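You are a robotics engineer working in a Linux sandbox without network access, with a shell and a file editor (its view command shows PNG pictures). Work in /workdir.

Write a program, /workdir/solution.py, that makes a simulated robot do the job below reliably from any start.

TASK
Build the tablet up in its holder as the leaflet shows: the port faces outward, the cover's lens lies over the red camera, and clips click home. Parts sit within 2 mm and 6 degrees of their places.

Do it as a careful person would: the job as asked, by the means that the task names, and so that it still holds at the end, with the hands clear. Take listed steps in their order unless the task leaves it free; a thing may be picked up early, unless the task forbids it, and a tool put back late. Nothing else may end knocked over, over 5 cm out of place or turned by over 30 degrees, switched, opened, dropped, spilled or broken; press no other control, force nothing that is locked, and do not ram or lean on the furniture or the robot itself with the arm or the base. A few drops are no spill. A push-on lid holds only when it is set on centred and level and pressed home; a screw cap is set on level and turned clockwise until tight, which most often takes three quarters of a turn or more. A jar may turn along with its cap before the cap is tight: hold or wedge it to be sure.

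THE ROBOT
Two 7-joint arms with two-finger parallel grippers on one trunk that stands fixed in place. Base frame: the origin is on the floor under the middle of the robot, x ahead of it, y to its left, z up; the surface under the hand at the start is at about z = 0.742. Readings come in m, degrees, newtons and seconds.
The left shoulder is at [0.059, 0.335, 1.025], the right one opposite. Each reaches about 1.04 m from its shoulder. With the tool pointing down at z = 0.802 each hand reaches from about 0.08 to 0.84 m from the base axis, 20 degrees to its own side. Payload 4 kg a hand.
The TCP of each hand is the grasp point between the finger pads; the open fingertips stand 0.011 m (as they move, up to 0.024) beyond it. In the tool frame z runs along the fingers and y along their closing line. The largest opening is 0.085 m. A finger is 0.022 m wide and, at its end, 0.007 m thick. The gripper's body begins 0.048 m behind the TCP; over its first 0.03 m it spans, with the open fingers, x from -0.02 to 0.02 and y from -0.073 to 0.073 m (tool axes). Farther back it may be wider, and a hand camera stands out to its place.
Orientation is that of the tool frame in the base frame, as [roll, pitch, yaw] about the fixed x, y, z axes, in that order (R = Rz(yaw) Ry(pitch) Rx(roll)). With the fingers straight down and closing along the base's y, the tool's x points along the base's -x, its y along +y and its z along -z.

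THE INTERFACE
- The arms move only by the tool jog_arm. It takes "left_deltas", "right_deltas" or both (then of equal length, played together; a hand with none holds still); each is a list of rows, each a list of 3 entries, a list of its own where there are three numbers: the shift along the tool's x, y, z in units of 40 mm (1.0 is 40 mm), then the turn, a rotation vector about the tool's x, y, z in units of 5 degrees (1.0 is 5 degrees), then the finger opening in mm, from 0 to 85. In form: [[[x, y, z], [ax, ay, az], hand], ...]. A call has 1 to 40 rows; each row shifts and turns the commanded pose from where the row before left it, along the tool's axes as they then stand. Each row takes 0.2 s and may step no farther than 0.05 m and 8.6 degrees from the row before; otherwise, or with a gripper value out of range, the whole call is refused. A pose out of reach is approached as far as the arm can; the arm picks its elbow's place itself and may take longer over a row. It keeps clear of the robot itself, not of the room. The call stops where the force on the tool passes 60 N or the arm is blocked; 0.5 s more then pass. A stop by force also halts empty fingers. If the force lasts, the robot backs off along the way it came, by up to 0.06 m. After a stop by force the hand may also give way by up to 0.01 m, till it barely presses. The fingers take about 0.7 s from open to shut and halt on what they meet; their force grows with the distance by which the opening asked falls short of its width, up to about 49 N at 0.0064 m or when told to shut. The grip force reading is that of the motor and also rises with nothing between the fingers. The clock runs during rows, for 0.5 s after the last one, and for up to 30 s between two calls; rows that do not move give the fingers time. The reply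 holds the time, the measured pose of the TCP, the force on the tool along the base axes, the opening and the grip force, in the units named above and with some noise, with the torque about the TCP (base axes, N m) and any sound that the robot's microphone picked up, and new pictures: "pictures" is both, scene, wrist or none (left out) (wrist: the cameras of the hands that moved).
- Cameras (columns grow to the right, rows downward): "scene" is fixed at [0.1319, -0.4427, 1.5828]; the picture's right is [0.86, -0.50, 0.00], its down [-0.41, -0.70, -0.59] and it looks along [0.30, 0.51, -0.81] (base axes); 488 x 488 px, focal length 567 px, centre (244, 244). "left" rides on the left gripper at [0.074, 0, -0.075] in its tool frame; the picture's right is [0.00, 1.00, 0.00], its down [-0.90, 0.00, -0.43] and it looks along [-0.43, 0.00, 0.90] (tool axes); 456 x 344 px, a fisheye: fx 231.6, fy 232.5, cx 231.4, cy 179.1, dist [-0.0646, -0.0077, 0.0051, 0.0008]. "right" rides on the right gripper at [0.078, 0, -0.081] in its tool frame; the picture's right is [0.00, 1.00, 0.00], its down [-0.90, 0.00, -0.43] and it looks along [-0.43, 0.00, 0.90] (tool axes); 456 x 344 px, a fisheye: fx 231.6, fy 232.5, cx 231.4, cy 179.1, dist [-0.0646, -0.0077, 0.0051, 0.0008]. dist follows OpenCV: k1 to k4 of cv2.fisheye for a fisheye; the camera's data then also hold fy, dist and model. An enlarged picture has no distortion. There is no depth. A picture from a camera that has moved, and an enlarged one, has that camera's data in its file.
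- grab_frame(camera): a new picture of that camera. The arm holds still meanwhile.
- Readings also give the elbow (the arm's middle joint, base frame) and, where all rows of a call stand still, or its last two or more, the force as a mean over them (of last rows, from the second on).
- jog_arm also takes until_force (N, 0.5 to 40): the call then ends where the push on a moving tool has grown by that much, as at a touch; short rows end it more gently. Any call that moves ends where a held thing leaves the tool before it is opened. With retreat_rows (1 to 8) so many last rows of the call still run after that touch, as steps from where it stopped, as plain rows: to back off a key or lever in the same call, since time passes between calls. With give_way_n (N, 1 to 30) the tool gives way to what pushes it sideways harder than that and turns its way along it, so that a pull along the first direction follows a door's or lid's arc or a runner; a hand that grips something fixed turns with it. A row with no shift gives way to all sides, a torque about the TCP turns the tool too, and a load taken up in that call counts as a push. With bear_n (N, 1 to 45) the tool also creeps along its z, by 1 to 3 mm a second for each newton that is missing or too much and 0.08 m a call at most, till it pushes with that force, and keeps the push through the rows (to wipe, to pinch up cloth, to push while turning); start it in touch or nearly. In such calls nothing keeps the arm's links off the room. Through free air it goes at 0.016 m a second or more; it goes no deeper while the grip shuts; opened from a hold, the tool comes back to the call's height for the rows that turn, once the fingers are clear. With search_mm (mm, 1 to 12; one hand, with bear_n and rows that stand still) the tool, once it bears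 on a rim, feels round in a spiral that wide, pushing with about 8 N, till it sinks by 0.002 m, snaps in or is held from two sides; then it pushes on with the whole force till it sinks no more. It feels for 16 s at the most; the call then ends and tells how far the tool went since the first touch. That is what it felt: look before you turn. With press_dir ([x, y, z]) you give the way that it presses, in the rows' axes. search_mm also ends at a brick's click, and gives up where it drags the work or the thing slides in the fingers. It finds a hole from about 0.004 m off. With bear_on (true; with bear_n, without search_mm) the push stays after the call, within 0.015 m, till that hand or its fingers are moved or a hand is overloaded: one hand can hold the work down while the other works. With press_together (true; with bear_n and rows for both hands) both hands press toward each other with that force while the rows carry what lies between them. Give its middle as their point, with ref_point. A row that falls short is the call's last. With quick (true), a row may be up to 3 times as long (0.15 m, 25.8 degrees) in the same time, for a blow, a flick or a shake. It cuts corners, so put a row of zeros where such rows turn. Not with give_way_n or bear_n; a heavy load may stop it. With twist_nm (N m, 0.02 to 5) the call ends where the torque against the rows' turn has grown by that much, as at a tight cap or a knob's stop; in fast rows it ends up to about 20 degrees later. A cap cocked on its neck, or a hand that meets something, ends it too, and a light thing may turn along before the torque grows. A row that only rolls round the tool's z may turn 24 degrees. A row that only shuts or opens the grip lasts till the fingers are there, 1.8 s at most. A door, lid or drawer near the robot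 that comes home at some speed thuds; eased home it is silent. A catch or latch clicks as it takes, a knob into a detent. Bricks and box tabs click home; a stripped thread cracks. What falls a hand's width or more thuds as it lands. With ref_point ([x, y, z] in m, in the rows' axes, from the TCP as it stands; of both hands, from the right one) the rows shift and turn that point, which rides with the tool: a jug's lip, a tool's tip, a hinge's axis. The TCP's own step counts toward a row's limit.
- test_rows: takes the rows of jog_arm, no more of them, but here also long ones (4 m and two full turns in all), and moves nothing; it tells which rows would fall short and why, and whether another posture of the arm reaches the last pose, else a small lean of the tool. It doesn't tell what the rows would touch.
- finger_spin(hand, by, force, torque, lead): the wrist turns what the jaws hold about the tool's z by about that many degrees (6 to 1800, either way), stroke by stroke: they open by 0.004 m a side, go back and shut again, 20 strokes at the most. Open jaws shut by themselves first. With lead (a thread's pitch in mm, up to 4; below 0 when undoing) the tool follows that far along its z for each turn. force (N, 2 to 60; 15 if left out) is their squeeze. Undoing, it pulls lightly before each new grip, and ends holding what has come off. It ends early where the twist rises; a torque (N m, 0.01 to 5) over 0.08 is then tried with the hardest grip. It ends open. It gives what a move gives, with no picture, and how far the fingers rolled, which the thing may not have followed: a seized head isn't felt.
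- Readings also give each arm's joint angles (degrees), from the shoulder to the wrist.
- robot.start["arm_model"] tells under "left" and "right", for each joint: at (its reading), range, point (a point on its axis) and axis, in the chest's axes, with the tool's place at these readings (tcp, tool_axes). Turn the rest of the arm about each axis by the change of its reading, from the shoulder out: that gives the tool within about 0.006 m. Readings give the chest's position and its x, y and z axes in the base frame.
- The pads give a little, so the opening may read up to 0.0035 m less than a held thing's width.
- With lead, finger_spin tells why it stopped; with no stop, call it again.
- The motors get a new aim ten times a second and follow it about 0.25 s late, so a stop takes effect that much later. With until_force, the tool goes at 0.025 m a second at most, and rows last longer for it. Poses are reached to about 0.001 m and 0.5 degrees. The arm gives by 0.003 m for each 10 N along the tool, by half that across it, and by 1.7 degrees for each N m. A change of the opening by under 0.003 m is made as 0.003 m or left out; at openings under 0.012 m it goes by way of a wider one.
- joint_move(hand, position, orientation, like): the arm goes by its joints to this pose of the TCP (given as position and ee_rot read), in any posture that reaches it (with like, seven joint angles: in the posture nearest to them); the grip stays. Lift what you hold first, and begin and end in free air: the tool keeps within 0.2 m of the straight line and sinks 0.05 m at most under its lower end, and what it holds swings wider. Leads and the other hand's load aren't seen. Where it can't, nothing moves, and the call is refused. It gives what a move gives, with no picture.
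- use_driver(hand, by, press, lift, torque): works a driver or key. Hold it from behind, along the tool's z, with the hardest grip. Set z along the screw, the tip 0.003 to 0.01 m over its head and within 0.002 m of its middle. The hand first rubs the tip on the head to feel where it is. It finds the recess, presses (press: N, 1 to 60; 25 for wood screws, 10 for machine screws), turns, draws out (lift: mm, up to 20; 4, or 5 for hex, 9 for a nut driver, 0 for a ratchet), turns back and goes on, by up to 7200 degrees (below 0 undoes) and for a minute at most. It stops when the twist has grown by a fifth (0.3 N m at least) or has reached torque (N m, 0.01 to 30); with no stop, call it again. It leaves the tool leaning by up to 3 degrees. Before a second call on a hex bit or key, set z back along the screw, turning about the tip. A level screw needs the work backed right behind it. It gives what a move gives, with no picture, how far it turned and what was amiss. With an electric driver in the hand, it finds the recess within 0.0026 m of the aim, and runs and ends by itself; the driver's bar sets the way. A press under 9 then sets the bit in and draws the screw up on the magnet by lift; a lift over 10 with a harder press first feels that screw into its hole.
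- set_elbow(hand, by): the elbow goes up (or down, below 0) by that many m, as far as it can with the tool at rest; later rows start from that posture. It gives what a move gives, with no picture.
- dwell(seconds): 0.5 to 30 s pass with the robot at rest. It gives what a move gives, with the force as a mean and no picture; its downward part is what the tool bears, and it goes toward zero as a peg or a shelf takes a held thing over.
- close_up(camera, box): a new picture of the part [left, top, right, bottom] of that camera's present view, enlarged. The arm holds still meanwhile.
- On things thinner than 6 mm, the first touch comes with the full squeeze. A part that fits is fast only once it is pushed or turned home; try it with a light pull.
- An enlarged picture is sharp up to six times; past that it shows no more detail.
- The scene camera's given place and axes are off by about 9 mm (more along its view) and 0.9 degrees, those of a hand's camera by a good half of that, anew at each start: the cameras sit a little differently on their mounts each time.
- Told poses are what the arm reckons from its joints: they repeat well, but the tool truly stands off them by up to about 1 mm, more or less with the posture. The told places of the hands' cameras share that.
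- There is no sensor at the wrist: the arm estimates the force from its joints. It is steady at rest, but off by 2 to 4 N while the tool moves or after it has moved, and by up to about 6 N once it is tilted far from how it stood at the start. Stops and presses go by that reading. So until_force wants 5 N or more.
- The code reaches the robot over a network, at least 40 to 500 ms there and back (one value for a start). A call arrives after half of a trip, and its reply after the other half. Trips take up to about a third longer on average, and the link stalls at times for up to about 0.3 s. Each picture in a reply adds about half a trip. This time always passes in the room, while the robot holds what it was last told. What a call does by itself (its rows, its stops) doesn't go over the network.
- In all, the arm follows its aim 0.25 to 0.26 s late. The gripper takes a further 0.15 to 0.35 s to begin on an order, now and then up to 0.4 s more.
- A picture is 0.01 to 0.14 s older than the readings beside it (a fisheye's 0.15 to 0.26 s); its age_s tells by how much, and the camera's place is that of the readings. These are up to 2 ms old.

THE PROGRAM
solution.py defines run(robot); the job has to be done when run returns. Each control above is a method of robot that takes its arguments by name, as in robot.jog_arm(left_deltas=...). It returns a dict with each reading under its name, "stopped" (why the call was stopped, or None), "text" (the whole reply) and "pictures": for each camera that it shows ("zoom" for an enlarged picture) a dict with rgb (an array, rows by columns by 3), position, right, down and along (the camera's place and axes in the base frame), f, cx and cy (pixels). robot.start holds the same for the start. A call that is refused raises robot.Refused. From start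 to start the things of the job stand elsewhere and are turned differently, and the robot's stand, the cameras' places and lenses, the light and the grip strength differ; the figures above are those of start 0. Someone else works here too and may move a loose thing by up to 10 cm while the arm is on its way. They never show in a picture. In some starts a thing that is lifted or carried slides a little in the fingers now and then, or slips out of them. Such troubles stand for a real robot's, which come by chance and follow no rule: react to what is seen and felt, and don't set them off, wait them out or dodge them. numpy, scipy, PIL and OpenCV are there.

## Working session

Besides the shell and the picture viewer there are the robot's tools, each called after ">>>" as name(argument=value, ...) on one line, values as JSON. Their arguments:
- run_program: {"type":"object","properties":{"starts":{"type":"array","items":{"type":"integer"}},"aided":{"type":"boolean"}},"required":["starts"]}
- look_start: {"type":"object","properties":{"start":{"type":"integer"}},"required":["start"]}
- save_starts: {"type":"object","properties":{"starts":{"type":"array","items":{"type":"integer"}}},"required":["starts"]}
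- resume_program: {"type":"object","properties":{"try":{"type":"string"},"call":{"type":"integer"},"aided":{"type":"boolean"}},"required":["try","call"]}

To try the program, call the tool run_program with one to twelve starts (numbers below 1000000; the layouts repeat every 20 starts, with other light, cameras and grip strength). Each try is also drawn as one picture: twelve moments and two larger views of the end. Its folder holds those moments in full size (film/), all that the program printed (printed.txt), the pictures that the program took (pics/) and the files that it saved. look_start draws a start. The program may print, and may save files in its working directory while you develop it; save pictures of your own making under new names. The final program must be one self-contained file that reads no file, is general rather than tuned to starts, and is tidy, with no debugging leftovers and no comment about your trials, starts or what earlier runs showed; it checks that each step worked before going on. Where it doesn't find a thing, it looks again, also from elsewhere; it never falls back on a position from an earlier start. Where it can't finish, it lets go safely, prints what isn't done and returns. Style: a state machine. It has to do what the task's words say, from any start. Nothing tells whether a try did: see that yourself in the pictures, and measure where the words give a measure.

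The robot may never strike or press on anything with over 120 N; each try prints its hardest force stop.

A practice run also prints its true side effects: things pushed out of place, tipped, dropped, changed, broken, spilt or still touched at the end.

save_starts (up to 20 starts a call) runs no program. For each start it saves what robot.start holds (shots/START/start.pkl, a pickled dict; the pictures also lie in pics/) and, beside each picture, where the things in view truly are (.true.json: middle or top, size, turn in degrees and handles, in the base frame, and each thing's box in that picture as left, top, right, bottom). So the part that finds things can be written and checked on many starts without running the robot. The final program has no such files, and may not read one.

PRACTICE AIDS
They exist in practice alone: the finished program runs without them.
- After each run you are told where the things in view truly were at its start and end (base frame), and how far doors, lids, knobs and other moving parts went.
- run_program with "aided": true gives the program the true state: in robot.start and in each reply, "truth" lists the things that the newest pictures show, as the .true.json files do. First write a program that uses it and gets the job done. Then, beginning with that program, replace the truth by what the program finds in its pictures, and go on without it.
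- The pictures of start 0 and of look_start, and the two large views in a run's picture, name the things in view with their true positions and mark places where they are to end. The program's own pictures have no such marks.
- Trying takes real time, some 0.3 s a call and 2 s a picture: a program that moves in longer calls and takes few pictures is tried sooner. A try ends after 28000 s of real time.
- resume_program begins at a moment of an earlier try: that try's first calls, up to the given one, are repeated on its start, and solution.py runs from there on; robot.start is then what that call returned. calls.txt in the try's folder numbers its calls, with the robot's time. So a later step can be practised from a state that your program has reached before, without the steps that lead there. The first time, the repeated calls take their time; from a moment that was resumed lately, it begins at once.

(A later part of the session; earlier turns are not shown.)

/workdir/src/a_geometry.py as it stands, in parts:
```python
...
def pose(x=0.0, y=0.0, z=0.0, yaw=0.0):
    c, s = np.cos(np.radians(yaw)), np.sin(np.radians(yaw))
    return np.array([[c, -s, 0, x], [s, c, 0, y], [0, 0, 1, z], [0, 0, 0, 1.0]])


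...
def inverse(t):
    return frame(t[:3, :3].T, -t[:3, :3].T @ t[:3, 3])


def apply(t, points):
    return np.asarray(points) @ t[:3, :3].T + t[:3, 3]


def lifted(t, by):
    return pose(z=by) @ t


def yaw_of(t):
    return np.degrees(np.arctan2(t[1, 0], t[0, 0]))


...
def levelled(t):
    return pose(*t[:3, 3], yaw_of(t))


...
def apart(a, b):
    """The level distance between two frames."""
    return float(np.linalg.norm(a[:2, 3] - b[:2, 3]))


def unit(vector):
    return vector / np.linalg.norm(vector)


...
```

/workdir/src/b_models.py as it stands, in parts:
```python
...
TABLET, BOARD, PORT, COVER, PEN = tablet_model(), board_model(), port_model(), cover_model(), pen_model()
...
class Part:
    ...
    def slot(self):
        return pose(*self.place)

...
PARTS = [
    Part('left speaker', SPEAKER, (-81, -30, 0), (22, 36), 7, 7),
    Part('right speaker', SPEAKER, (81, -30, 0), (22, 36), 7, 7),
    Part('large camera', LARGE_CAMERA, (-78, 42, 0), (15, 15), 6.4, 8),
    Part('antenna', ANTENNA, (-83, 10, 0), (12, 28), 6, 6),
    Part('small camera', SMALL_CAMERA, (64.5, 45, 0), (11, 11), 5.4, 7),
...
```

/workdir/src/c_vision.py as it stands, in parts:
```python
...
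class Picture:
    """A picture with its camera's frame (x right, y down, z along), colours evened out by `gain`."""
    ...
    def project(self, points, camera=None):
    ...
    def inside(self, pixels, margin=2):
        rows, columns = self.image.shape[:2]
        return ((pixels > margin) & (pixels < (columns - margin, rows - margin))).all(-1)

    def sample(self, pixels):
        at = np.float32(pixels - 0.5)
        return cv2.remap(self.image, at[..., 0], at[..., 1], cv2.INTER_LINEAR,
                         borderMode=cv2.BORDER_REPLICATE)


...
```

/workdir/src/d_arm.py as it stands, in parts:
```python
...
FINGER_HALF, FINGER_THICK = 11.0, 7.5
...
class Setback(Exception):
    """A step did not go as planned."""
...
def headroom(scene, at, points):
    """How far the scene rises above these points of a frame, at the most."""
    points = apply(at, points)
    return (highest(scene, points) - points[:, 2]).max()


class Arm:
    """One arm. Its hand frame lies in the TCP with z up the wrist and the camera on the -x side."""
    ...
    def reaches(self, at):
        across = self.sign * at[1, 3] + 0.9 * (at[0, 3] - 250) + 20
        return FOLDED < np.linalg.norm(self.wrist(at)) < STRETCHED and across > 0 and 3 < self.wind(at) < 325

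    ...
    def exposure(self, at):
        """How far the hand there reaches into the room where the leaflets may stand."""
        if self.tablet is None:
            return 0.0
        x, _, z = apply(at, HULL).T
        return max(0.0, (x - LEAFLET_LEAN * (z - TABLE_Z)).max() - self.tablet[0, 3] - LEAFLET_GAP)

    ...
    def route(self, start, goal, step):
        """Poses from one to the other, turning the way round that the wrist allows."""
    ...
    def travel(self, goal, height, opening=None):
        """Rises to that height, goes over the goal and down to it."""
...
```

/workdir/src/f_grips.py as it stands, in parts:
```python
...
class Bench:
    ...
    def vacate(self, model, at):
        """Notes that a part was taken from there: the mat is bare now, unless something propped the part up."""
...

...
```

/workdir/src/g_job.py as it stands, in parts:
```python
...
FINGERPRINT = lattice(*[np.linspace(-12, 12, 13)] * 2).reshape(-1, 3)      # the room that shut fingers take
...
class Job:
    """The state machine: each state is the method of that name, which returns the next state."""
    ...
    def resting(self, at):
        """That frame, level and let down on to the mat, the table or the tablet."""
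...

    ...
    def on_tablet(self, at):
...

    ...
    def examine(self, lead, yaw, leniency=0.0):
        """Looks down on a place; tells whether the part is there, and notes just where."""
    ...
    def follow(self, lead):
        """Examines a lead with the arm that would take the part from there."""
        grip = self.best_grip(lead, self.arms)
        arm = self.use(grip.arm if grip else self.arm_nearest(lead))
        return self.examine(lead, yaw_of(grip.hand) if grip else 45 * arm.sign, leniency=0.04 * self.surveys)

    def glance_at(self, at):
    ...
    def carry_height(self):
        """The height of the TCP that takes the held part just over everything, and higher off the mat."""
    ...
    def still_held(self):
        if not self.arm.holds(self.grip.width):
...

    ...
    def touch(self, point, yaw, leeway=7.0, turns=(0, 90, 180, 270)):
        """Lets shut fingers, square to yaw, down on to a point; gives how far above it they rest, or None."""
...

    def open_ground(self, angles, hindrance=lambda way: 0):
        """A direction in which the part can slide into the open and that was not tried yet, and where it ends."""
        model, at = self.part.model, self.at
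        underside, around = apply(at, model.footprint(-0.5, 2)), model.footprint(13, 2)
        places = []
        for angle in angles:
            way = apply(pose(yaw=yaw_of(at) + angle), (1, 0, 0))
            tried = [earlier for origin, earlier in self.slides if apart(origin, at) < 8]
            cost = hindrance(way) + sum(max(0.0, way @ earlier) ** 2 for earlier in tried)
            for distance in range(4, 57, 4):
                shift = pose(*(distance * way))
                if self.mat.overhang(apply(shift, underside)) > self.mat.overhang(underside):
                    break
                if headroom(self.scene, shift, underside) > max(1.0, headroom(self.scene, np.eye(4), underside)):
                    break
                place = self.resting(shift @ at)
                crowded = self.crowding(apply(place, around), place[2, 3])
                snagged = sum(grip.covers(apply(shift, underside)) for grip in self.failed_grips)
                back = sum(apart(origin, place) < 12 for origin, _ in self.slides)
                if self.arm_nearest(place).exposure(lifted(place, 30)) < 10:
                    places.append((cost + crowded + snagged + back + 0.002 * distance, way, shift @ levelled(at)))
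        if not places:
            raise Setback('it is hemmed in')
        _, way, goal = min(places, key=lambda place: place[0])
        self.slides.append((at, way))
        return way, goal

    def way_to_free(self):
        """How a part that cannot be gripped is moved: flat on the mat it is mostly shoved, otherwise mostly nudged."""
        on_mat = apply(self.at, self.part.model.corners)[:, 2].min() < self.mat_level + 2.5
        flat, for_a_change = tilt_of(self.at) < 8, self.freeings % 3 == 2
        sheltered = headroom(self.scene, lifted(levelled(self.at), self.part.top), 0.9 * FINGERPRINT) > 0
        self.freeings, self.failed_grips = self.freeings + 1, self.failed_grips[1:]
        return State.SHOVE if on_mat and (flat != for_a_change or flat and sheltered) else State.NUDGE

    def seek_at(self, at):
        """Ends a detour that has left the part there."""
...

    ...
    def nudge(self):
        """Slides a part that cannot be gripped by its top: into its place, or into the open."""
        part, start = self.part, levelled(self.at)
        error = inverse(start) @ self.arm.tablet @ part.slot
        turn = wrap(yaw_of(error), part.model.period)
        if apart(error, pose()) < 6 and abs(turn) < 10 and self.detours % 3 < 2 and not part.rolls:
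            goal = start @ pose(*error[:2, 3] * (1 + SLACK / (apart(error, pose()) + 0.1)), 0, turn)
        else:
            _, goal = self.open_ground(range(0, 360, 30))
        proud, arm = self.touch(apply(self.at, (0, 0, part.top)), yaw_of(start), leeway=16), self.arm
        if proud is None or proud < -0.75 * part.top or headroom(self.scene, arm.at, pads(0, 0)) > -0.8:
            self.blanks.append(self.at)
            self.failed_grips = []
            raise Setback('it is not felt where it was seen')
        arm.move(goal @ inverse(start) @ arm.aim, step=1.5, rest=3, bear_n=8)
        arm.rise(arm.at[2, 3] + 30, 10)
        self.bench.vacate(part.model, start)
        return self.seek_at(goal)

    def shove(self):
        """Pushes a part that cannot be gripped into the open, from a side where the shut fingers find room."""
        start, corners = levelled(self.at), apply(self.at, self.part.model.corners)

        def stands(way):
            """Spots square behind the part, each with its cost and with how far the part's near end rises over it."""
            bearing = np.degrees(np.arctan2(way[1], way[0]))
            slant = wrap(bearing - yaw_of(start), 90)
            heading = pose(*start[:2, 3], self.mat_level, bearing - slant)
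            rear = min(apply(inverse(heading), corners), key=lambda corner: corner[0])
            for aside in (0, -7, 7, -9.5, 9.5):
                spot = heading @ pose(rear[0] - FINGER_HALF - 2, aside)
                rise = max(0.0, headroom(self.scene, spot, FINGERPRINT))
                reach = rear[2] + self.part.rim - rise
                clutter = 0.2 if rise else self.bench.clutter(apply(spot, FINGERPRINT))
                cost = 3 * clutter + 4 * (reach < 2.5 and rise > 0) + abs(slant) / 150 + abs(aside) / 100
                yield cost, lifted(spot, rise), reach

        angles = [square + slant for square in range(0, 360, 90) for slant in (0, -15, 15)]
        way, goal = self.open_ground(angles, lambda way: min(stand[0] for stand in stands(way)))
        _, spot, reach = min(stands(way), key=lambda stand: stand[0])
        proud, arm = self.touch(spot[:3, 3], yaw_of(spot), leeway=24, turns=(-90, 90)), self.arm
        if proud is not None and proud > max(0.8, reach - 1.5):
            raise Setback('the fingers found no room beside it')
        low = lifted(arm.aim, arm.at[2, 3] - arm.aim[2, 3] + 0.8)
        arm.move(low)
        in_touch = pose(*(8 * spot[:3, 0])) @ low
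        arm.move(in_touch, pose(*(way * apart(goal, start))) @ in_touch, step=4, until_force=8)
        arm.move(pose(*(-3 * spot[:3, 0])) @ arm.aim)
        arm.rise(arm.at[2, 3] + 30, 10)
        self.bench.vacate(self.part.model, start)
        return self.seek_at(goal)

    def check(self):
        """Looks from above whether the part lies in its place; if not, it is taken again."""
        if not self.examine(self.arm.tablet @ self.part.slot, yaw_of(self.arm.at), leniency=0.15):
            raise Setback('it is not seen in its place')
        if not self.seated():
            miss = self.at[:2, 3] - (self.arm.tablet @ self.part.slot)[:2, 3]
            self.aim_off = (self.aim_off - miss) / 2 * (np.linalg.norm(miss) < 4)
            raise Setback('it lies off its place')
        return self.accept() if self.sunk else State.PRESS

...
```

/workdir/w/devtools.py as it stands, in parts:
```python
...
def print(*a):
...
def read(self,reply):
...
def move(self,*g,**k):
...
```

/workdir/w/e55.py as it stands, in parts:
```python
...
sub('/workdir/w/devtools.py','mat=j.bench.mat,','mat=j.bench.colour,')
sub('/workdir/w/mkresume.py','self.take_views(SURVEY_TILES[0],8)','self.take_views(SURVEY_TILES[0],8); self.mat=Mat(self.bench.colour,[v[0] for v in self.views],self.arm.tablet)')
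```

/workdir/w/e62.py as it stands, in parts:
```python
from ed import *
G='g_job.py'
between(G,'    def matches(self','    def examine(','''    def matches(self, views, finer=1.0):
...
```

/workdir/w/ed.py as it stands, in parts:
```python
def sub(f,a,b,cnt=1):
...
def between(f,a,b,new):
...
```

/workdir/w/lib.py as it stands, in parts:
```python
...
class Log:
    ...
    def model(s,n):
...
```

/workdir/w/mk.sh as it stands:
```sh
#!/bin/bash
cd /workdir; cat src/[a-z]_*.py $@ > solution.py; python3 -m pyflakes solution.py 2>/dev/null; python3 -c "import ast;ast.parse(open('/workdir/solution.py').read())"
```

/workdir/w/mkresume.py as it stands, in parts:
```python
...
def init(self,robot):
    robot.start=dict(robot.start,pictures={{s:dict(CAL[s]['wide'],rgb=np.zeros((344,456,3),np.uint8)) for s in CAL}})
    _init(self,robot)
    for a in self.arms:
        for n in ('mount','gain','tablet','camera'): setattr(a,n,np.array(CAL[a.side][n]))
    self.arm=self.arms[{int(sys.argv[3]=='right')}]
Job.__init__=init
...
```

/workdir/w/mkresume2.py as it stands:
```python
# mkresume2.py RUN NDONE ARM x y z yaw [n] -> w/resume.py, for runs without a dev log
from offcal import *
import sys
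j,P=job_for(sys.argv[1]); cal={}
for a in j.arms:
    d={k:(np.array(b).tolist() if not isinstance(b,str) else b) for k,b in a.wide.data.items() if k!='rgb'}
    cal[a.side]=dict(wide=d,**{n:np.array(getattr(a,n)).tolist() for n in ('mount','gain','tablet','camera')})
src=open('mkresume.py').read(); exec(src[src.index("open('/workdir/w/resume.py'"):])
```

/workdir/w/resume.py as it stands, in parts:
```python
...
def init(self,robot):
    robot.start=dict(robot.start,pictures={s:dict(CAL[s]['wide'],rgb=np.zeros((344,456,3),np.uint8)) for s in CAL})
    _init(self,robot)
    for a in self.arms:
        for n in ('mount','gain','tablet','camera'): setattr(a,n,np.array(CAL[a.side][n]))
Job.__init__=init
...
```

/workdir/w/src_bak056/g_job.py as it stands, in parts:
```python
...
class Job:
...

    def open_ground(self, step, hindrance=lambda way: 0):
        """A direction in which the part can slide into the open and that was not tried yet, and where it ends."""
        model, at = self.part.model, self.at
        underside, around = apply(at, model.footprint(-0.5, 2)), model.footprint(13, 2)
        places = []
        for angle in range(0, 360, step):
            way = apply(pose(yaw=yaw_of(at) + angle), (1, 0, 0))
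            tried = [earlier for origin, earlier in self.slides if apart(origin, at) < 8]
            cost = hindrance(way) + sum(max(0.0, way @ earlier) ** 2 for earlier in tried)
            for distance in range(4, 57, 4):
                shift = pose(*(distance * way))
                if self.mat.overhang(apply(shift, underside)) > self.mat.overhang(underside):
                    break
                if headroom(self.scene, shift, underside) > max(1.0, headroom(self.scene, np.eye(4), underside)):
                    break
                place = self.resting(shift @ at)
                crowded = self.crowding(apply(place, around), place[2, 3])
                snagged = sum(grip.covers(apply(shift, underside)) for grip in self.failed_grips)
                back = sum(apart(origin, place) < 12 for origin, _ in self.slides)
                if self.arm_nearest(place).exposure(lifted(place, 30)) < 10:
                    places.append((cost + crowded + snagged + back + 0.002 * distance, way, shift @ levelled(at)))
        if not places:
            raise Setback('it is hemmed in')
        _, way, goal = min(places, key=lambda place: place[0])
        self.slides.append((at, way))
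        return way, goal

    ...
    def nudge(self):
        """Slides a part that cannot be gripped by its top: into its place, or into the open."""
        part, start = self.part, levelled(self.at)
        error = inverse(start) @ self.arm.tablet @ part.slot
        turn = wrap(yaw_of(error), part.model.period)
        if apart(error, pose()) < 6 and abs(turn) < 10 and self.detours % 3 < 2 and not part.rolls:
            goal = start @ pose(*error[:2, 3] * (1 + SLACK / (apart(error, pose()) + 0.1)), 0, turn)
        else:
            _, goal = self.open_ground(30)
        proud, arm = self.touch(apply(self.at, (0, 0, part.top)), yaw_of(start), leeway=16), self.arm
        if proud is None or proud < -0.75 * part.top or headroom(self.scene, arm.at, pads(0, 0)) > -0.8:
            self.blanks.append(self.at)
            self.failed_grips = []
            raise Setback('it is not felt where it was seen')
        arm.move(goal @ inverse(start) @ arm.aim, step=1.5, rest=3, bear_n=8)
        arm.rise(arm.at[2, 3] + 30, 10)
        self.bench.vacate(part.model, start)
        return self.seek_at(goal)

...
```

View /workdir/w/a.png

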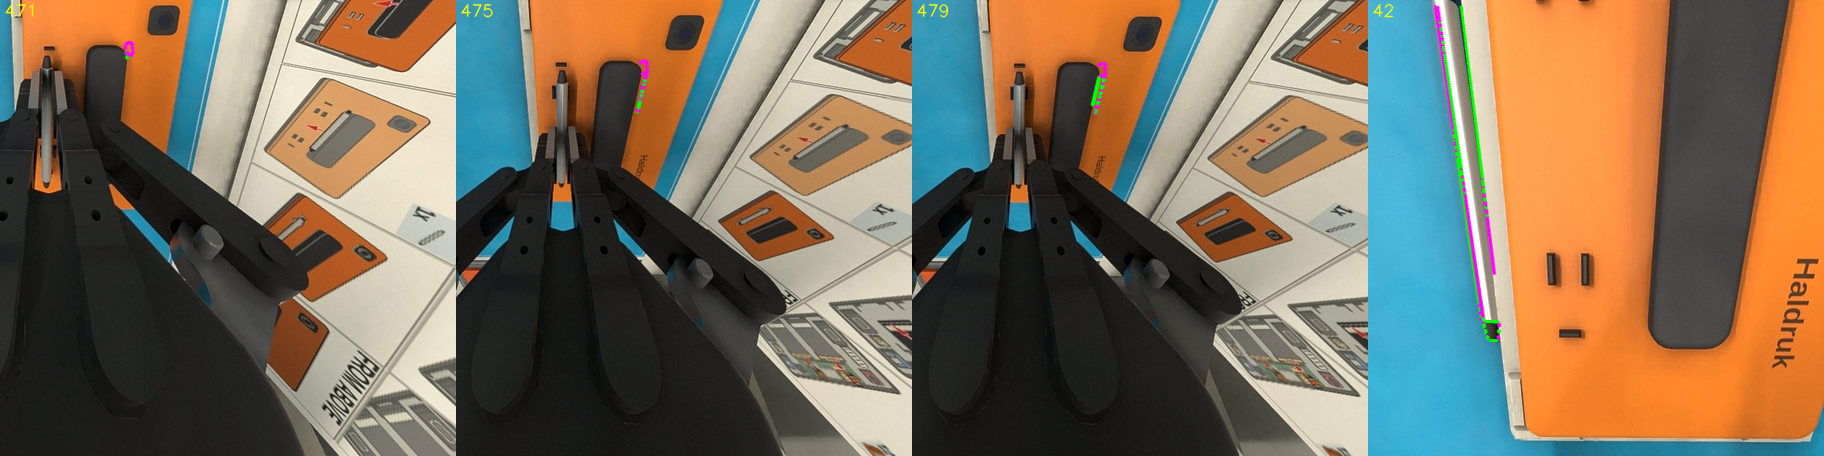

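```bash
cd /workdir/w && cat > e63.py <<'E'
from ed import *
G='g_job.py'
between(G,'    def shove(self):','    def check(self):','''    def shove(self):
        """Pushes a part that cannot be gripped into the open, from a side where the shut fingers find room."""
        start, corners = levelled(self.at), apply(self.at, self.part.model.corners)

        def stands(way):
            """Spots behind the part, each with its cost and with how far the part's near end rises over it."""
            heading = pose(*start[:2, 3], self.mat_level, np.degrees(np.arctan2(way[1], way[0])))
            rear = min(apply(inverse(heading), corners), key=lambda corner: corner[0])
            for aside in (0, -7, 7, -9.5, 9.5):
                spot = heading @ pose(rear[0] - FINGER_HALF - 2, aside)
                rise = max(0.0, headroom(self.scene, spot, FINGERPRINT))
                reach = rear[2] + self.part.rim - rise
                clutter = 0.2 if rise else self.bench.clutter(apply(spot, FINGERPRINT))
                yield 3 * clutter + 4 * (reach < 2.5 and rise > 0) + abs(aside) / 100, lifted(spot, rise), reach

        way, goal = self.open_ground(90, lambda way: min(stand[0] for stand in stands(way)))
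        _, spot, reach = min(stands(way), key=lambda stand: stand[0])
        proud, arm = self.touch(spot[:3, 3], yaw_of(spot), leeway=24, turns=(-90, 90)), self.arm
        if proud is not None and proud > max(0.8, reach - 1.5):
            raise Setback('the fingers found no room beside it')
        low = lifted(arm.aim, arm.at[2, 3] - arm.aim[2, 3] + 0.8)
        arm.move(low)
        arm.move(pose(*(way * (apart(goal, start) + 5.5))) @ low, step=4, until_force=8)
        arm.move(pose(*(-3 * way)) @ arm.aim)
        arm.rise(arm.at[2, 3] + 30, 10)
        self.bench.vacate(self.part.model, start)
        return self.seek_at(goal)

''')
sub(G,'def open_ground(self, angles, hindrance','def open_ground(self, step, hindrance')
sub(G,'for angle in angles:','for angle in range(0, 360, step):')
sub(G,'self.open_ground(range(0, 360, 30))','self.open_ground(30)')
sub(G,'''        places = []
        for angle''','''        places, stretch = [], 2.5 if model is PEN else 1      # the pen may have to pass the holder's whole side
        for angle''')
sub(G,'shift = pose(*(distance * way))','shift = pose(*(stretch * distance * way))')
sub(G,'''        on_mat = apply(self.at, self.part.model.corners)[:, 2].min() < self.mat_level + 2.5
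''','''        on_mat = apply(self.at, self.part.model.corners)[:, 2].min() < self.mat_level + 2.5
''')
sub(G,'''        return self.examine(lead, yaw_of(grip.hand) if grip else 45 * arm.sign, leniency=0.04 * self.surveys)
''','''        yaw, leniency = yaw_of(grip.hand) if grip else 45 * arm.sign, 0.04 * self.surveys
        if not self.examine(lead, yaw, leniency):
            return False
        if not self.picture.inside(self.picture.project(apply(self.at, self.part.model.corners))).all():
            return self.examine(self.resting(self.at), yaw, leniency)
        return True
''')
sub(G,'''        """Examines a lead with the arm that would take the part from there."""''',
'''        """Examines a lead with the arm that would take the part from there, and again if the picture cuts the part."""''')
sub(G,'''            self.blanks.append(self.at)
            self.failed_grips = []
''','''            missing = proud is None or proud < -0.75 * part.top or self.on_tablet(self.at)
            self.blanks, self.failed_grips = self.blanks + [self.at] * bool(missing), []
''')
E
python3 e63.py
python3 - <<'E'
s=open('/workdir/w/mkresume.py').read()
s=s.replace("    self.arm=self.arms[{int","    for a in self.arms:\n        a.camera=inverse(a.at)@Picture(robot.grab_frame(camera=a.side)['pictures'][a.side]).told\n    self.arm=self.arms[{int")
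open('/workdir/w/mkresume.py','w').write(s)
E
python3 mkresume2.py 057_start406 16 left 460 -45 790 90 && ./mk.sh w/devtools.py w/resume.py
```

```text
(no output)
```

>>> resume_program(try="057_start406", call=542)

```text
start 406: the program ran to its end; ended at 1544 s after 57 calls; force stops 0; side effects: none; picture: runs/060_start406/film.png
truly, at the start (base frame, m): tablet speaker middle [0.312, 0.205, 0.745], turned -26.0 degrees; tablet speaker middle [0.612, -0.021, 0.745], turned -135.0 degrees; antenna block middle [0.317, -0.252, 0.745], turned 115.0 degrees; vibration motor middle [0.564, -0.218, 0.745], turned 100.0 degrees; charging port board middle [0.358, 0.149, 0.745], turned 17.0 degrees; large camera middle [0.469, -0.197, 0.746], turned 50.0 degrees; small camera middle [0.419, -0.326, 0.745], turned -17.0 degrees; tablet main board middle [0.383, -0.238, 0.744], turned -93.0 degrees; tablet battery middle [0.594, -0.33, 0.745], turned -175.0 degrees; tablet battery middle [0.392, -0.02, 0.745], turned 75.0 degrees; battery bridge middle [0.504, -0.231, 0.744], turned 171.0 degrees; battery bridge middle [0.325, -0.194, 0.744], turned 36.0 degrees; shield can middle [0.466, -0.264, 0.744], turned 80.0 degrees; card reader middle [0.376, 0.046, 0.744], turned -7.0 degrees; modem module middle [0.339, 0.107, 0.744], turned 12.0 degrees; tablet back cover middle [0.505, 0.148, 0.753], turned 1.0 degrees
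truly, at the end (base frame, m): tablet back cover middle [0.52, -0.06, 0.768], turned -90.0 degrees; tablet pen middle [0.479, -0.06, 0.77], turned 90.0 degrees; thumb nut middle [0.397, -0.435, 0.749], turned 90.0 degrees; pressing pad middle [0.325, -0.45, 0.744], turned -90.0 degrees; pressing pad middle [0.325, -0.605, 0.744], turned -90.0 degrees; torch module middle [0.325, 0.315, 0.748], turned 0.0 degrees; press plate middle [0.525, -0.445, 0.756], turned 0.0 degrees; screen press base middle [0.505, -0.635, 0.77], turned -90.0 degrees; foam pad middle [0.53, 0.375, 0.744], turned -90.0 degrees; narrow silver battery middle [0.325, -0.75, 0.744], turned -90.0 degrees; plus contact rail middle [0.528, 0.31, 0.75], turned -90.0 degrees; minus contact rail middle [0.528, 0.27, 0.75], turned -90.0 degrees
The tablet is built.
```

```bash
cd /workdir; grep -vE "fit PEN|pinpoint|ghost" runs/060_start406/dev.txt | cut -c1-200 | head -100
```

```text
SET_UP left speaker [call 2, 0 s, cpu 0]
left [519.29 -59.34 753.76] -89.82477234287727 [-0.83 -4.03 -2.24  0.74 -0.18 -0.05] [0.94 0.94 0.97]
right [520.01 -59.4  753.8 ] -89.89374792117488 [-2.1  -2.16 -5.2  -0.08  0.43 -0.2 ] [0.88 0.88 0.91]
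FIND pen [call 22, 1436 s, cpu 2]
     #0 fit_freely PEN q=0.45 [450.6  -43.9  761.22] yaw 83.9 tilt 4.7 d [-1.31 -0.26 -0.38  0.   -4.73 -1.35]
     leads [(444.0, -50.0, 742.0, 89), (461.0, -52.0, 765.0, 70), (444.0, -1.0, 742.0, 77), (282.0, -26.0, 742.0, 70), (282.0, -72.0, 742.0, 70)]
     #59 fit_freely PEN q=0.67 [443.65 -49.48 742.09] yaw 90.7 tilt 0.4 d [ 0.38  0.1   0.08  0.   -0.37  0.28]
APPROACH pen [call 28, 1462 s, cpu 19]
SHOVE pen [call 28, 1462 s, cpu 21]
     feel 766.0 tips 742.1 rel [-0.14  0.24  6.12] [-0.3, 0.2, 2.8]
FIND pen [call 35, 1492 s, cpu 22]
     #60 fit_freely PEN q=0.60 [ 443.77 -185.89  741.78] yaw 90.4 tilt 0.3 d [ 0.25  0.7  -0.22 -0.   -0.28  0.03]
APPROACH pen [call 37, 1497 s, cpu 26]
     #61 fit_freely PEN q=0.54 [ 443.85 -186.    742.51] yaw 90.4 tilt 0.4 d [-0.1  -0.08  0.73  0.    0.65  0.02]
PICK pen [call 39, 1505 s, cpu 28]
     grip right hand [ 443.85 -186.    767.03] yaw -90 rel [ 0.    0.   24.52  0.    0.    0.  ] w 7.6 room 0.4 bite 2.7 True cost -1.20 expo 0
     feel 766.5 tips 742.4 rel [0.05 0.5  5.85] [-0.9, 0.3, 2.9]
     fingers 2.6 -> 8.0, 24 N [-0.7, 0.5, 0.5]
CARRY pen [call 46, 1520 s, cpu 28]
SEAT pen [call 47, 1523 s, cpu 28]
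     #63 fit built q=0.72 [520.39 -59.97 753.76] yaw -89.9 tilt 0.0 d [ 0.57  0.38 -0.04  0.02 -0.03 -0.01]
   [50] heard: snap snap
     feel 790.5 tips 766.4 rel [0.17 0.42 5.76] [-0.7, -0.6, 3.9]
     fingers 13.0 -> 12.7, 0 N [-0.3, 0.2, 1.3]
CHECK pen [call 53, 1533 s, cpu 28]
     #64 fit_freely PEN q=0.84 [478.77 -59.14 765.87] yaw 90.1 tilt 0.3 d [ 0.14  0.06 -3.13 -0.    0.3   0.41]
     #65 fit built q=0.61 [520.29 -59.81 753.56] yaw -90.0 tilt 0.0 d [ 0.41  0.28 -0.24 -0.01  0.02 -0.12]
     offset pen [  -0.67    0.48    0.1     0.5     0.02 -179.9 ]
FINISH pen [call 55, 1535 s, cpu 32]
The tablet is built.
```

```bash
cd /workdir/w && cp -r ../src src_bak060 && cat > faults2.py <<'E'


# dev only: the harness opens the fingers in mid-carry, again and again
import random
RNG=random.Random(SEED); NF=[0]
_mv=Arm.move
def mv(arm,*goals,**k):
    self=JOB[0] if JOB else None
    if self is None or self.state_name!='CARRY' or self.held is None or NF[0]>=DROPS: return _mv(arm,*goals,**k)
    NF[0]+=1
    poses=[arm.aim]
    for g in goals: poses+=arm.route(poses[-1],g,35)
    loc=[apply(inverse(arm.tablet),(p@self.held)[:3,3]) for p in poses]
    d=[max(abs(l[0])-112,abs(l[1])-72) for l in loc]
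    near=[i for i,e in enumerate(d) if NEAR[0]<e<NEAR[1]] or [len(poses)-1]
    k=RNG.choice(near); k0=max(0,k-2)
    if k0: _mv(arm,*poses[1:k0+1])
    _mv(arm,*poses[k0+1:k+2] or poses[-1:],opening=min(85,self.grip.width+6),rest=2)
    at=arm.at@self.held; self.at,self.lost_at,self.held=at,at,None
    print('FAULT %d part in tablet'%NF[0],apply(inverse(arm.tablet),at[:3,3]),'after',self.setbacks,self.detours,self.surveys)
    self.setbacks=self.surveys=self.detours=self.freeings=0; self.slides=[]
    raise Setback('let fall by the harness')
Arm.move=mv
E
echo "SEED=1; DROPS=12; NEAR=(-70,25)" > conf.py; ./mk.sh w/devtools.py w/resume.py w/conf.py w/faults2.py
```

```text
(no output)
```

>>> resume_program(try="057_start406", call=542)

```text
start 406: the program ran to its end; ended at 1624 s after 86 calls; force stops 0; side effects: none; picture: runs/061_start406/film.png
truly, at the start (base frame, m): tablet speaker middle [0.312, 0.205, 0.745], turned -26.0 degrees; tablet speaker middle [0.612, -0.021, 0.745], turned -135.0 degrees; antenna block middle [0.317, -0.252, 0.745], turned 115.0 degrees; vibration motor middle [0.564, -0.218, 0.745], turned 100.0 degrees; charging port board middle [0.358, 0.149, 0.745], turned 17.0 degrees; large camera middle [0.469, -0.197, 0.746], turned 50.0 degrees; small camera middle [0.419, -0.326, 0.745], turned -17.0 degrees; tablet main board middle [0.383, -0.238, 0.744], turned -93.0 degrees; tablet battery middle [0.594, -0.33, 0.745], turned -175.0 degrees; tablet battery middle [0.392, -0.02, 0.745], turned 75.0 degrees; battery bridge middle [0.504, -0.231, 0.744], turned 171.0 degrees; battery bridge middle [0.325, -0.194, 0.744], turned 36.0 degrees; shield can middle [0.466, -0.264, 0.744], turned 80.0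 degrees; card reader middle [0.376, 0.046, 0.744], turned -7.0 degrees; modem module middle [0.339, 0.107, 0.744], turned 12.0 degrees; tablet back cover middle [0.505, 0.148, 0.753], turned 1.0 degrees
truly, at the end (base frame, m): tablet back cover middle [0.52, -0.06, 0.768], turned -90.0 degrees; tablet pen middle [0.478, -0.06, 0.77], turned 90.0 degrees; thumb nut middle [0.397, -0.435, 0.749], turned 90.0 degrees; pressing pad middle [0.325, -0.45, 0.744], turned -90.0 degrees; pressing pad middle [0.325, -0.605, 0.744], turned -90.0 degrees; press plate middle [0.525, -0.445, 0.756], turned 0.0 degrees; torch module middle [0.325, 0.315, 0.748], turned 0.0 degrees; screen press base middle [0.505, -0.635, 0.77], turned -90.0 degrees; foam pad middle [0.53, 0.375, 0.744], turned -90.0 degrees; narrow silver battery middle [0.325, -0.75, 0.744], turned -90.0 degrees; plus contact rail middle [0.528, 0.31, 0.75], turned -90.0 degrees; minus contact rail middle [0.528, 0.27, 0.75], turned -90.0 degrees
The tablet is built.
```

```bash
cd /workdir; grep -E "^[A-Za-z]|fit_freely|STOP|heard" runs/061_start406/dev.txt | grep -vE "^(RECOVER|CARRY|APPROACH|pen, carry: let)" | cut -c1-110 | head -150
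```

```text
SET_UP left speaker [call 2, 0 s, cpu 1]
left [519.29 -59.34 753.76] -89.82477234287727 [-0.83 -4.03 -2.24  0.74 -0.18 -0.05] [0.94 0.94 0.97]
right [520.01 -59.4  753.8 ] -89.89374792117488 [-2.1  -2.16 -5.2  -0.08  0.43 -0.2 ] [0.88 0.88 0.91]
FIND pen [call 22, 1436 s, cpu 2]
     #0 fit_freely PEN q=0.49 [450.69 -38.98 776.25] yaw 84.9 tilt 6.5 d [ 3.66 -0.78 14.64  0.01 -6.5  -0.36]
     #59 fit_freely PEN q=0.68 [443.9  -49.48 742.36] yaw 90.7 tilt 0.5 d [ 0.38 -0.01  0.36  0.   -0.49  0.33
SHOVE pen [call 28, 1464 s, cpu 24]
FIND pen [call 35, 1494 s, cpu 25]
     #60 fit_freely PEN q=0.80 [441.89  87.36 741.9 ] yaw 91.2 tilt 0.5 d [ 0.19  0.22 -0.1  -0.    0.48  0.09
     #61 fit_freely PEN q=0.65 [441.87  87.17 742.54] yaw 91.2 tilt 0.1 d [-0.19  0.03  0.64  0.   -0.56 -0.01
PICK pen [call 39, 1507 s, cpu 31]
FAULT 1 part in tablet [-58.08 -56.43  31.66] after 0 1 0
FIND pen [call 48, 1524 s, cpu 31]
     #62 fit_freely PEN q=0.39 [452.6   -5.62 759.94] yaw 90.8 tilt 8.1 d [ 1.25  0.66 -1.66 -0.    8.1   0.4 
     #121 fit_freely PEN q=0.88 [403.68  67.31 742.04] yaw 81.0 tilt 0.1 d [-0.05  0.21  0.04  0.   -0.07  0.2
     #122 fit_freely PEN q=0.65 [403.65  67.32 742.24] yaw 81.0 tilt 0.2 d [0.01 0.02 0.21 0.   0.25 0.01]
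PICK pen [call 56, 1556 s, cpu 51]
FAULT 2 part in tablet [  0.35 -41.7   24.25] after 1 0 0
FIND pen [call 65, 1574 s, cpu 51]
     #123 fit_freely PEN q=0.91 [478.41 -63.16 765.55] yaw 61.9 tilt 0.3 d [ 0.15  0.21 -2.05  0.   -0.32 -0.0
     #125 fit_freely PEN q=0.74 [478.38 -63.17 765.82] yaw 61.9 tilt 0.1 d [-0.02  0.02  0.27  0.    0.2  -0.0
PICK pen [call 69, 1585 s, cpu 58]
FAULT 3 part in tablet [ -0.43 -41.76  24.11] after 1 0 0
FIND pen [call 78, 1603 s, cpu 58]
     #126 fit_freely PEN q=0.86 [478.45 -60.06 765.5 ] yaw 90.1 tilt 0.6 d [-0.18 -0.08 -2.1  -0.    0.58  0.4
PRESS pen [call 80, 1606 s, cpu 62]
   [82] heard: snap snap
FINISH pen [call 84, 1618 s, cpu 62]
The tablet is built.
```

```bash
cd /workdir/w && cat > faults2.py <<'E'


# dev only: the harness opens the fingers in mid-carry at a random place, again and again
import random
RNG=random.Random(SEED); NF={}
_carry=Job.carry
def carry(self):
    arm=self.arm; n=NF.get(self.part.name,0)
    if n>=DROPS.get(self.part.name,DROPS['*']): return _carry(self)
    NF[self.part.name]=n+1; h=self.carry_height(); slot=arm.tablet@self.part.slot
    for _ in range(500):
        l=np.array([RNG.uniform(-150,150),RNG.uniform(-110,60),0]); e=max(abs(l[0])-112,abs(l[1])-72)
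        p=apply(arm.tablet,l); way=slot[:3,3]-p; way[2]=0
        if not NEAR[0]<e<NEAR[1] or np.linalg.norm(way)<20: continue
        way=unit(way); turn=RNG.uniform(-1,1)*min(60,np.linalg.norm(slot[:2,3]-p[:2])*0.5)
        hand=pose(*p[:2],slot[2,3],yaw_of(slot)+turn)@inverse(self.held); hand=lifted(hand,h-hand[2,3])
        a,b=pose(*(-60*way))@hand,pose(*(15*way))@hand
        if arm.reaches(a) and arm.reaches(b) and arm.exposure(a)<5 and arm.exposure(b)<5: break
    else: return _carry(self)
    arm.travel(a,h); self.still_held()
    arm.move(b,opening=min(85,self.grip.width+6),step=26,rest=2)
    at=arm.at@self.held; self.at,self.lost_at,self.held=at,at,None
    print('FAULT %d part in tablet'%(n+1),apply(inverse(arm.tablet),at[:3,3]),'after',self.setbacks,self.detours,self.surveys)
    self.setbacks=self.surveys=self.detours=self.freeings=0; self.slides=[]
    raise Setback('let fall by the harness')
Job.carry=carry
E
echo "SEED=2; DROPS={'*':14}; NEAR=(-70,20)" > conf.py; ./mk.sh w/devtools.py w/resume.py w/conf.py w/faults2.py
```

```text
(no output)
```

>>> resume_program(try="057_start406", call=542)

```text
start 406: the program ran to its end; ended at 2188 s after 295 calls; force stops 0; side effects: none; picture: runs/062_start406/film.png
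truly, at the start (base frame, m): tablet speaker middle [0.312, 0.205, 0.745], turned -26.0 degrees; tablet speaker middle [0.612, -0.021, 0.745], turned -135.0 degrees; antenna block middle [0.317, -0.252, 0.745], turned 115.0 degrees; vibration motor middle [0.564, -0.218, 0.745], turned 100.0 degrees; charging port board middle [0.358, 0.149, 0.745], turned 17.0 degrees; large camera middle [0.469, -0.197, 0.746], turned 50.0 degrees; small camera middle [0.419, -0.326, 0.745], turned -17.0 degrees; tablet main board middle [0.383, -0.238, 0.744], turned -93.0 degrees; tablet battery middle [0.594, -0.33, 0.745], turned -175.0 degrees; tablet battery middle [0.392, -0.02, 0.745], turned 75.0 degrees; battery bridge middle [0.504, -0.231, 0.744], turned 171.0 degrees; battery bridge middle [0.325, -0.194, 0.744], turned 36.0 degrees; shield can middle [0.466, -0.264, 0.744], turned 80.0 degrees; card reader middle [0.376, 0.046, 0.744], turned -7.0 degrees; modem module middle [0.339, 0.107, 0.744], turned 12.0 degrees; tablet back cover middle [0.505, 0.148, 0.753], turned 1.0 degrees
truly, at the end (base frame, m): tablet back cover middle [0.52, -0.06, 0.768], turned -90.0 degrees; tablet pen middle [0.478, -0.06, 0.77], turned 90.0 degrees; thumb nut middle [0.397, -0.435, 0.749], turned 90.0 degrees; pressing pad middle [0.325, -0.45, 0.744], turned -90.0 degrees; pressing pad middle [0.325, -0.605, 0.744], turned -90.0 degrees; press plate middle [0.525, -0.445, 0.756], turned 0.0 degrees; torch module middle [0.325, 0.315, 0.748], turned 0.0 degrees; screen press base middle [0.505, -0.635, 0.77], turned -90.0 degrees; foam pad middle [0.53, 0.375, 0.744], turned -90.0 degrees; narrow silver battery middle [0.325, -0.75, 0.744], turned -90.0 degrees; plus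 contact rail middle [0.528, 0.31, 0.75], turned -90.0 degrees; minus contact rail middle [0.528, 0.27, 0.75], turned -90.0 degrees
The tablet is built.
```

```bash
cd /workdir; grep -E "^[A-Za-z]|fit_freely|STOP|heard" runs/062_start406/dev.txt | grep -vE "^(RECOVER|CARRY|APPROACH|pen, carry: let)" | cut -c1-90 | head -170
```

```text
SET_UP left speaker [call 2, 0 s, cpu 0]
left [519.29 -59.34 753.76] -89.82477234287727 [-0.83 -4.03 -2.24  0.74 -0.18 -0.05] [0.94
right [520.01 -59.4  753.8 ] -89.89374792117488 [-2.1  -2.16 -5.2  -0.08  0.43 -0.2 ] [0.8
FIND pen [call 22, 1436 s, cpu 2]
     #0 fit_freely PEN q=0.41 [449.13 -43.76 760.61] yaw 85.3 tilt 3.6 d [-1.3   0.53 -0.9
     #55 fit_freely PEN q=0.66 [443.9  -49.56 742.32] yaw 90.8 tilt 0.2 d [ 0.3  -0.15  0.
SHOVE pen [call 28, 1464 s, cpu 24]
FIND pen [call 35, 1494 s, cpu 24]
     #56 fit_freely PEN q=0.79 [441.46  87.15 741.87] yaw 90.9 tilt 0.4 d [ 0.07  0.43 -0.
     #57 fit_freely PEN q=0.67 [441.29  87.07 742.12] yaw 90.8 tilt 0.2 d [-0.08  0.18  0.
PICK pen [call 39, 1507 s, cpu 30]
FAULT 1 part in tablet [88.3   8.47 31.96] after 0 1 0
FIND pen [call 48, 1527 s, cpu 30]
     #58 fit_freely PEN q=0.57 [ 535.68 -192.01  762.13] yaw 123.4 tilt 6.9 d [ 1.06 -0.39
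     #70 fit_freely PEN q=0.78 [ 536.31 -192.17  767.03] yaw 123.6 tilt 4.0 d [ 0.7  -0.02
     #71 fit_freely PEN q=0.82 [ 534.19 -191.68  747.79] yaw 121.8 tilt 12.5 d [ -3.9   -0
     #72 fit_freely PEN q=0.67 [ 533.5  -190.66  755.66] yaw 122.0 tilt 16.0 d [ 2.91  0.0
PICK pen [call 54, 1545 s, cpu 41]
FAULT 2 part in tablet [-44.89 -14.85  41.97] after 1 0 0
FIND pen [call 62, 1563 s, cpu 41]
     #102 fit_freely PEN q=0.40 [520.65  61.29 732.87] yaw 77.8 tilt 4.8 d [ 4.34 -1.06 -9
     #114 fit_freely PEN q=0.56 [520.34  63.42 748.09] yaw 77.9 tilt 3.2 d [ 2.47  0.18 -2
     #115 fit_freely PEN q=0.45 [520.8   64.4  742.45] yaw 78.1 tilt 1.2 d [ 1.37 -0.24 -5
PICK pen [call 70, 1593 s, cpu 61]
FAULT 3 part in tablet [ 16.35 -70.22  31.27] after 1 0 0
FIND pen [call 80, 1614 s, cpu 61]
     #116 fit_freely PEN q=0.49 [415.21 -97.34 748.31] yaw 87.9 tilt 1.1 d [-4.27  1.19 -8
     #128 fit_freely PEN q=0.69 [ 413.33 -101.61  737.73] yaw 88.4 tilt 1.5 d [ -3.63   1.
     #129 fit_freely PEN q=0.66 [ 414.04 -100.05  741.33] yaw 88.4 tilt 1.1 d [ 1.49 -0.66
PICK pen [call 84, 1629 s, cpu 68]
FAULT 4 part in tablet [-24.43  -0.38  31.66] after 1 0 0
FIND pen [call 94, 1650 s, cpu 68]
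     #130 fit_freely PEN q=0.87 [553.23 -15.3  765.97] yaw 119.9 tilt 0.2 d [-0.23  0.55 -
     #131 fit_freely PEN q=0.65 [553.19 -15.41 766.31] yaw 120.0 tilt 0.1 d [-0.08  0.09  
PICK pen [call 98, 1661 s, cpu 76]
FAULT 5 part in tablet [ -7.81 -52.57  30.88] after 1 0 0
FIND pen [call 107, 1680 s, cpu 76]
     #132 fit_freely PEN q=0.40 [442.36 -21.89 771.69] yaw 75.0 tilt 8.2 d [-0.9   0.48 -1
     #175 fit_freely PEN q=0.79 [434.12 -25.8  742.12] yaw 78.1 tilt 0.1 d [-0.02  0.39  0
     #176 fit_freely PEN q=0.67 [434.   -25.9  742.59] yaw 78.2 tilt 0.3 d [-0.12  0.09  0
PICK pen [call 115, 1708 s, cpu 93]
FAULT 6 part in tablet [-39.81 -44.89  31.59] after 1 0 0
FIND pen [call 124, 1727 s, cpu 93]
     #177 fit_freely PEN q=0.80 [470.59  22.86 767.99] yaw 105.2 tilt 3.6 d [-0.01  0.5   
     #178 fit_freely PEN q=0.94 [470.81  22.78 767.2 ] yaw 105.0 tilt 4.2 d [ 0.38  0.4  -
     #179 fit_freely PEN q=0.35 [470.69  23.01 768.3 ] yaw 105.1 tilt 6.0 d [0.17 0.06 1.1
PICK pen [call 130, 1755 s, cpu 106]
FAULT 7 part in tablet [  3.81 -29.61  37.94] after 1 0 0
FIND pen [call 140, 1776 s, cpu 107]
     #205 fit_freely PEN q=0.89 [666.51 -92.45 740.32] yaw 89.5 tilt 0.3 d [ 0.4   0.3   0
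     #206 fit_freely PEN q=0.77 [666.58 -92.47 740.29] yaw 89.4 tilt 0.3 d [-0.02 -0.08 -0
PICK pen [call 148, 1806 s, cpu 124]
FAULT 8 part in tablet [-93.99 -26.57  31.57] after 1 0 0
FIND pen [call 157, 1827 s, cpu 124]
     #207 fit_freely PEN q=0.66 [514.94  94.54 742.19] yaw 151.0 tilt 0.5 d [  4.33  -5.  
     #219 fit_freely PEN q=0.64 [516.03  96.19 743.06] yaw 151.3 tilt 8.8 d [-0.1   0.11  
PICK pen [call 161, 1838 s, cpu 130]
FAULT 9 part in tablet [ 39.69 -70.97  31.16] after 1 0 0
FIND pen [call 171, 1860 s, cpu 130]
     #220 fit_freely PEN q=0.60 [ 429.72 -133.73  751.83] yaw 116.3 tilt 4.3 d [ 0.94  0.7
     #221 fit_freely PEN q=0.76 [ 427.48 -133.83  742.  ] yaw 115.3 tilt 0.5 d [ 1.65  2.0
PICK pen [call 175, 1871 s, cpu 137]
FAULT 10 part in tablet [76.16  6.9  31.04] after 1 0 0
FIND pen [call 185, 1892 s, cpu 137]
     #250 fit_freely PEN q=0.86 [ 495.54 -258.93  742.05] yaw 145.4 tilt 0.1 d [ 0.18  0.1
     #251 fit_freely PEN q=0.71 [ 495.44 -258.89  742.07] yaw 145.4 tilt 0.7 d [0.11 0.02 
PICK pen [call 193, 1916 s, cpu 149]
FAULT 11 part in tablet [67.67 14.52 31.36] after 1 0 0
FIND pen [call 202, 1935 s, cpu 149]
     #252 fit_freely PEN q=0.83 [ 553.09 -157.03  765.2 ] yaw 75.1 tilt 0.7 d [0.04 0.6  0
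     #253 fit_freely PEN q=0.70 [ 552.94 -157.03  765.66] yaw 75.2 tilt 0.3 d [-0.04  0.14
PICK pen [call 206, 1946 s, cpu 156]
FAULT 12 part in tablet [-88.48  10.    31.86] after 1 0 0
FIND pen [call 215, 1966 s, cpu 156]
     #254 fit_freely PEN q=0.50 [555.02  77.99 768.28] yaw 120.4 tilt 7.2 d [ 2.11  2.94  
     #255 fit_freely PEN q=0.32 [555.57  78.1  766.55] yaw 121.3 tilt 4.5 d [ 0.03 -0.53 -
PICK pen [call 219, 1977 s, cpu 163]
pen, pick: the fingers did not close on it
FIND pen [call 227, 1994 s, cpu 163]
     #256 fit_freely PEN q=0.56 [531.07  43.49 741.96] yaw -2.2 tilt 8.0 d [ 2.   -3.85 -0
NUDGE pen [call 229, 1998 s, cpu 172]
FIND pen [call 236, 2027 s, cpu 173]
     #257 fit_freely PEN q=0.39 [504.55  45.68 743.88] yaw -0.7 tilt 1.8 d [ 1.15  1.7  -1
     #269 fit_freely PEN q=0.43 [504.69  44.49 746.71] yaw 3.8 tilt 0.3 d [ 1.35 -0.44 -1.
     #314 fit_freely PEN q=0.92 [595.14 102.89 742.26] yaw 129.2 tilt 0.4 d [ 0.06  0.65  
     #315 fit_freely PEN q=0.71 [595.19 102.89 742.45] yaw 129.2 tilt 0.4 d [-0.04 -0.03  
PICK pen [call 245, 2061 s, cpu 191]
FAULT 13 part in tablet [ -4.1  -32.59  31.45] after 2 1 0
FIND pen [call 254, 2081 s, cpu 191]
     #316 fit_freely PEN q=0.42 [512.62 -37.45 766.29] yaw 84.6 tilt 1.6 d [  0.15   7.03 
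     #328 fit_freely PEN q=0.35 [521.03 -38.56 770.93] yaw 96.7 tilt 5.7 d [-2.35 -1.85  0
     #357 fit_freely PEN q=0.93 [519.   -33.17 778.54] yaw 90.0 tilt 0.4 d [ 0.13  0.46 -1
     #358 fit_freely PEN q=0.80 [518.94 -33.31 779.09] yaw 90.0 tilt 0.0 d [-0.14  0.06  0
PICK pen [call 262, 2116 s, cpu 215]
FAULT 14 part in tablet [112.34 -26.77  31.69] after 1 0 0
FIND pen [call 271, 2134 s, cpu 215]
     #359 fit_freely PEN q=0.88 [ 500.35 -221.32  742.69] yaw 130.5 tilt 2.4 d [ 0.27  0.0
     #360 fit_freely PEN q=0.86 [ 499.78 -220.97  741.98] yaw 130.2 tilt 0.3 d [-0.2   0.0
     #361 fit_freely PEN q=0.70 [ 499.77 -221.    742.19] yaw 130.2 tilt 0.4 d [-0.02  0.0
PICK pen [call 277, 2149 s, cpu 222]
SEAT pen [call 284, 2166 s, cpu 222]
   [288] heard: snap snap
CHECK pen [call 291, 2177 s, cpu 223]
     #364 fit_freely PEN q=0.83 [477.87 -59.36 765.75] yaw 89.9 tilt 0.3 d [-0.09  0.13 -3
FINISH pen [call 293, 2180 s, cpu 227]
The tablet is built.
```

```bash
cd /workdir/w && cat > conf.py <<'E'
SEED=0; DROPS={'*':0}; NEAR=(-45,25)
_su=Job.set_up
def set_up(self):
    r=_su(self); RNG.seed(int(self.arm.tablet[0,3]*1000))
    DROPS.update({p.name:1 for p in RNG.sample(PARTS[:-1],11)}); return r
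Job.set_up=set_up
E
./mk.sh w/devtools.py w/conf.py w/faults2.py
```

```text
(no output)
```

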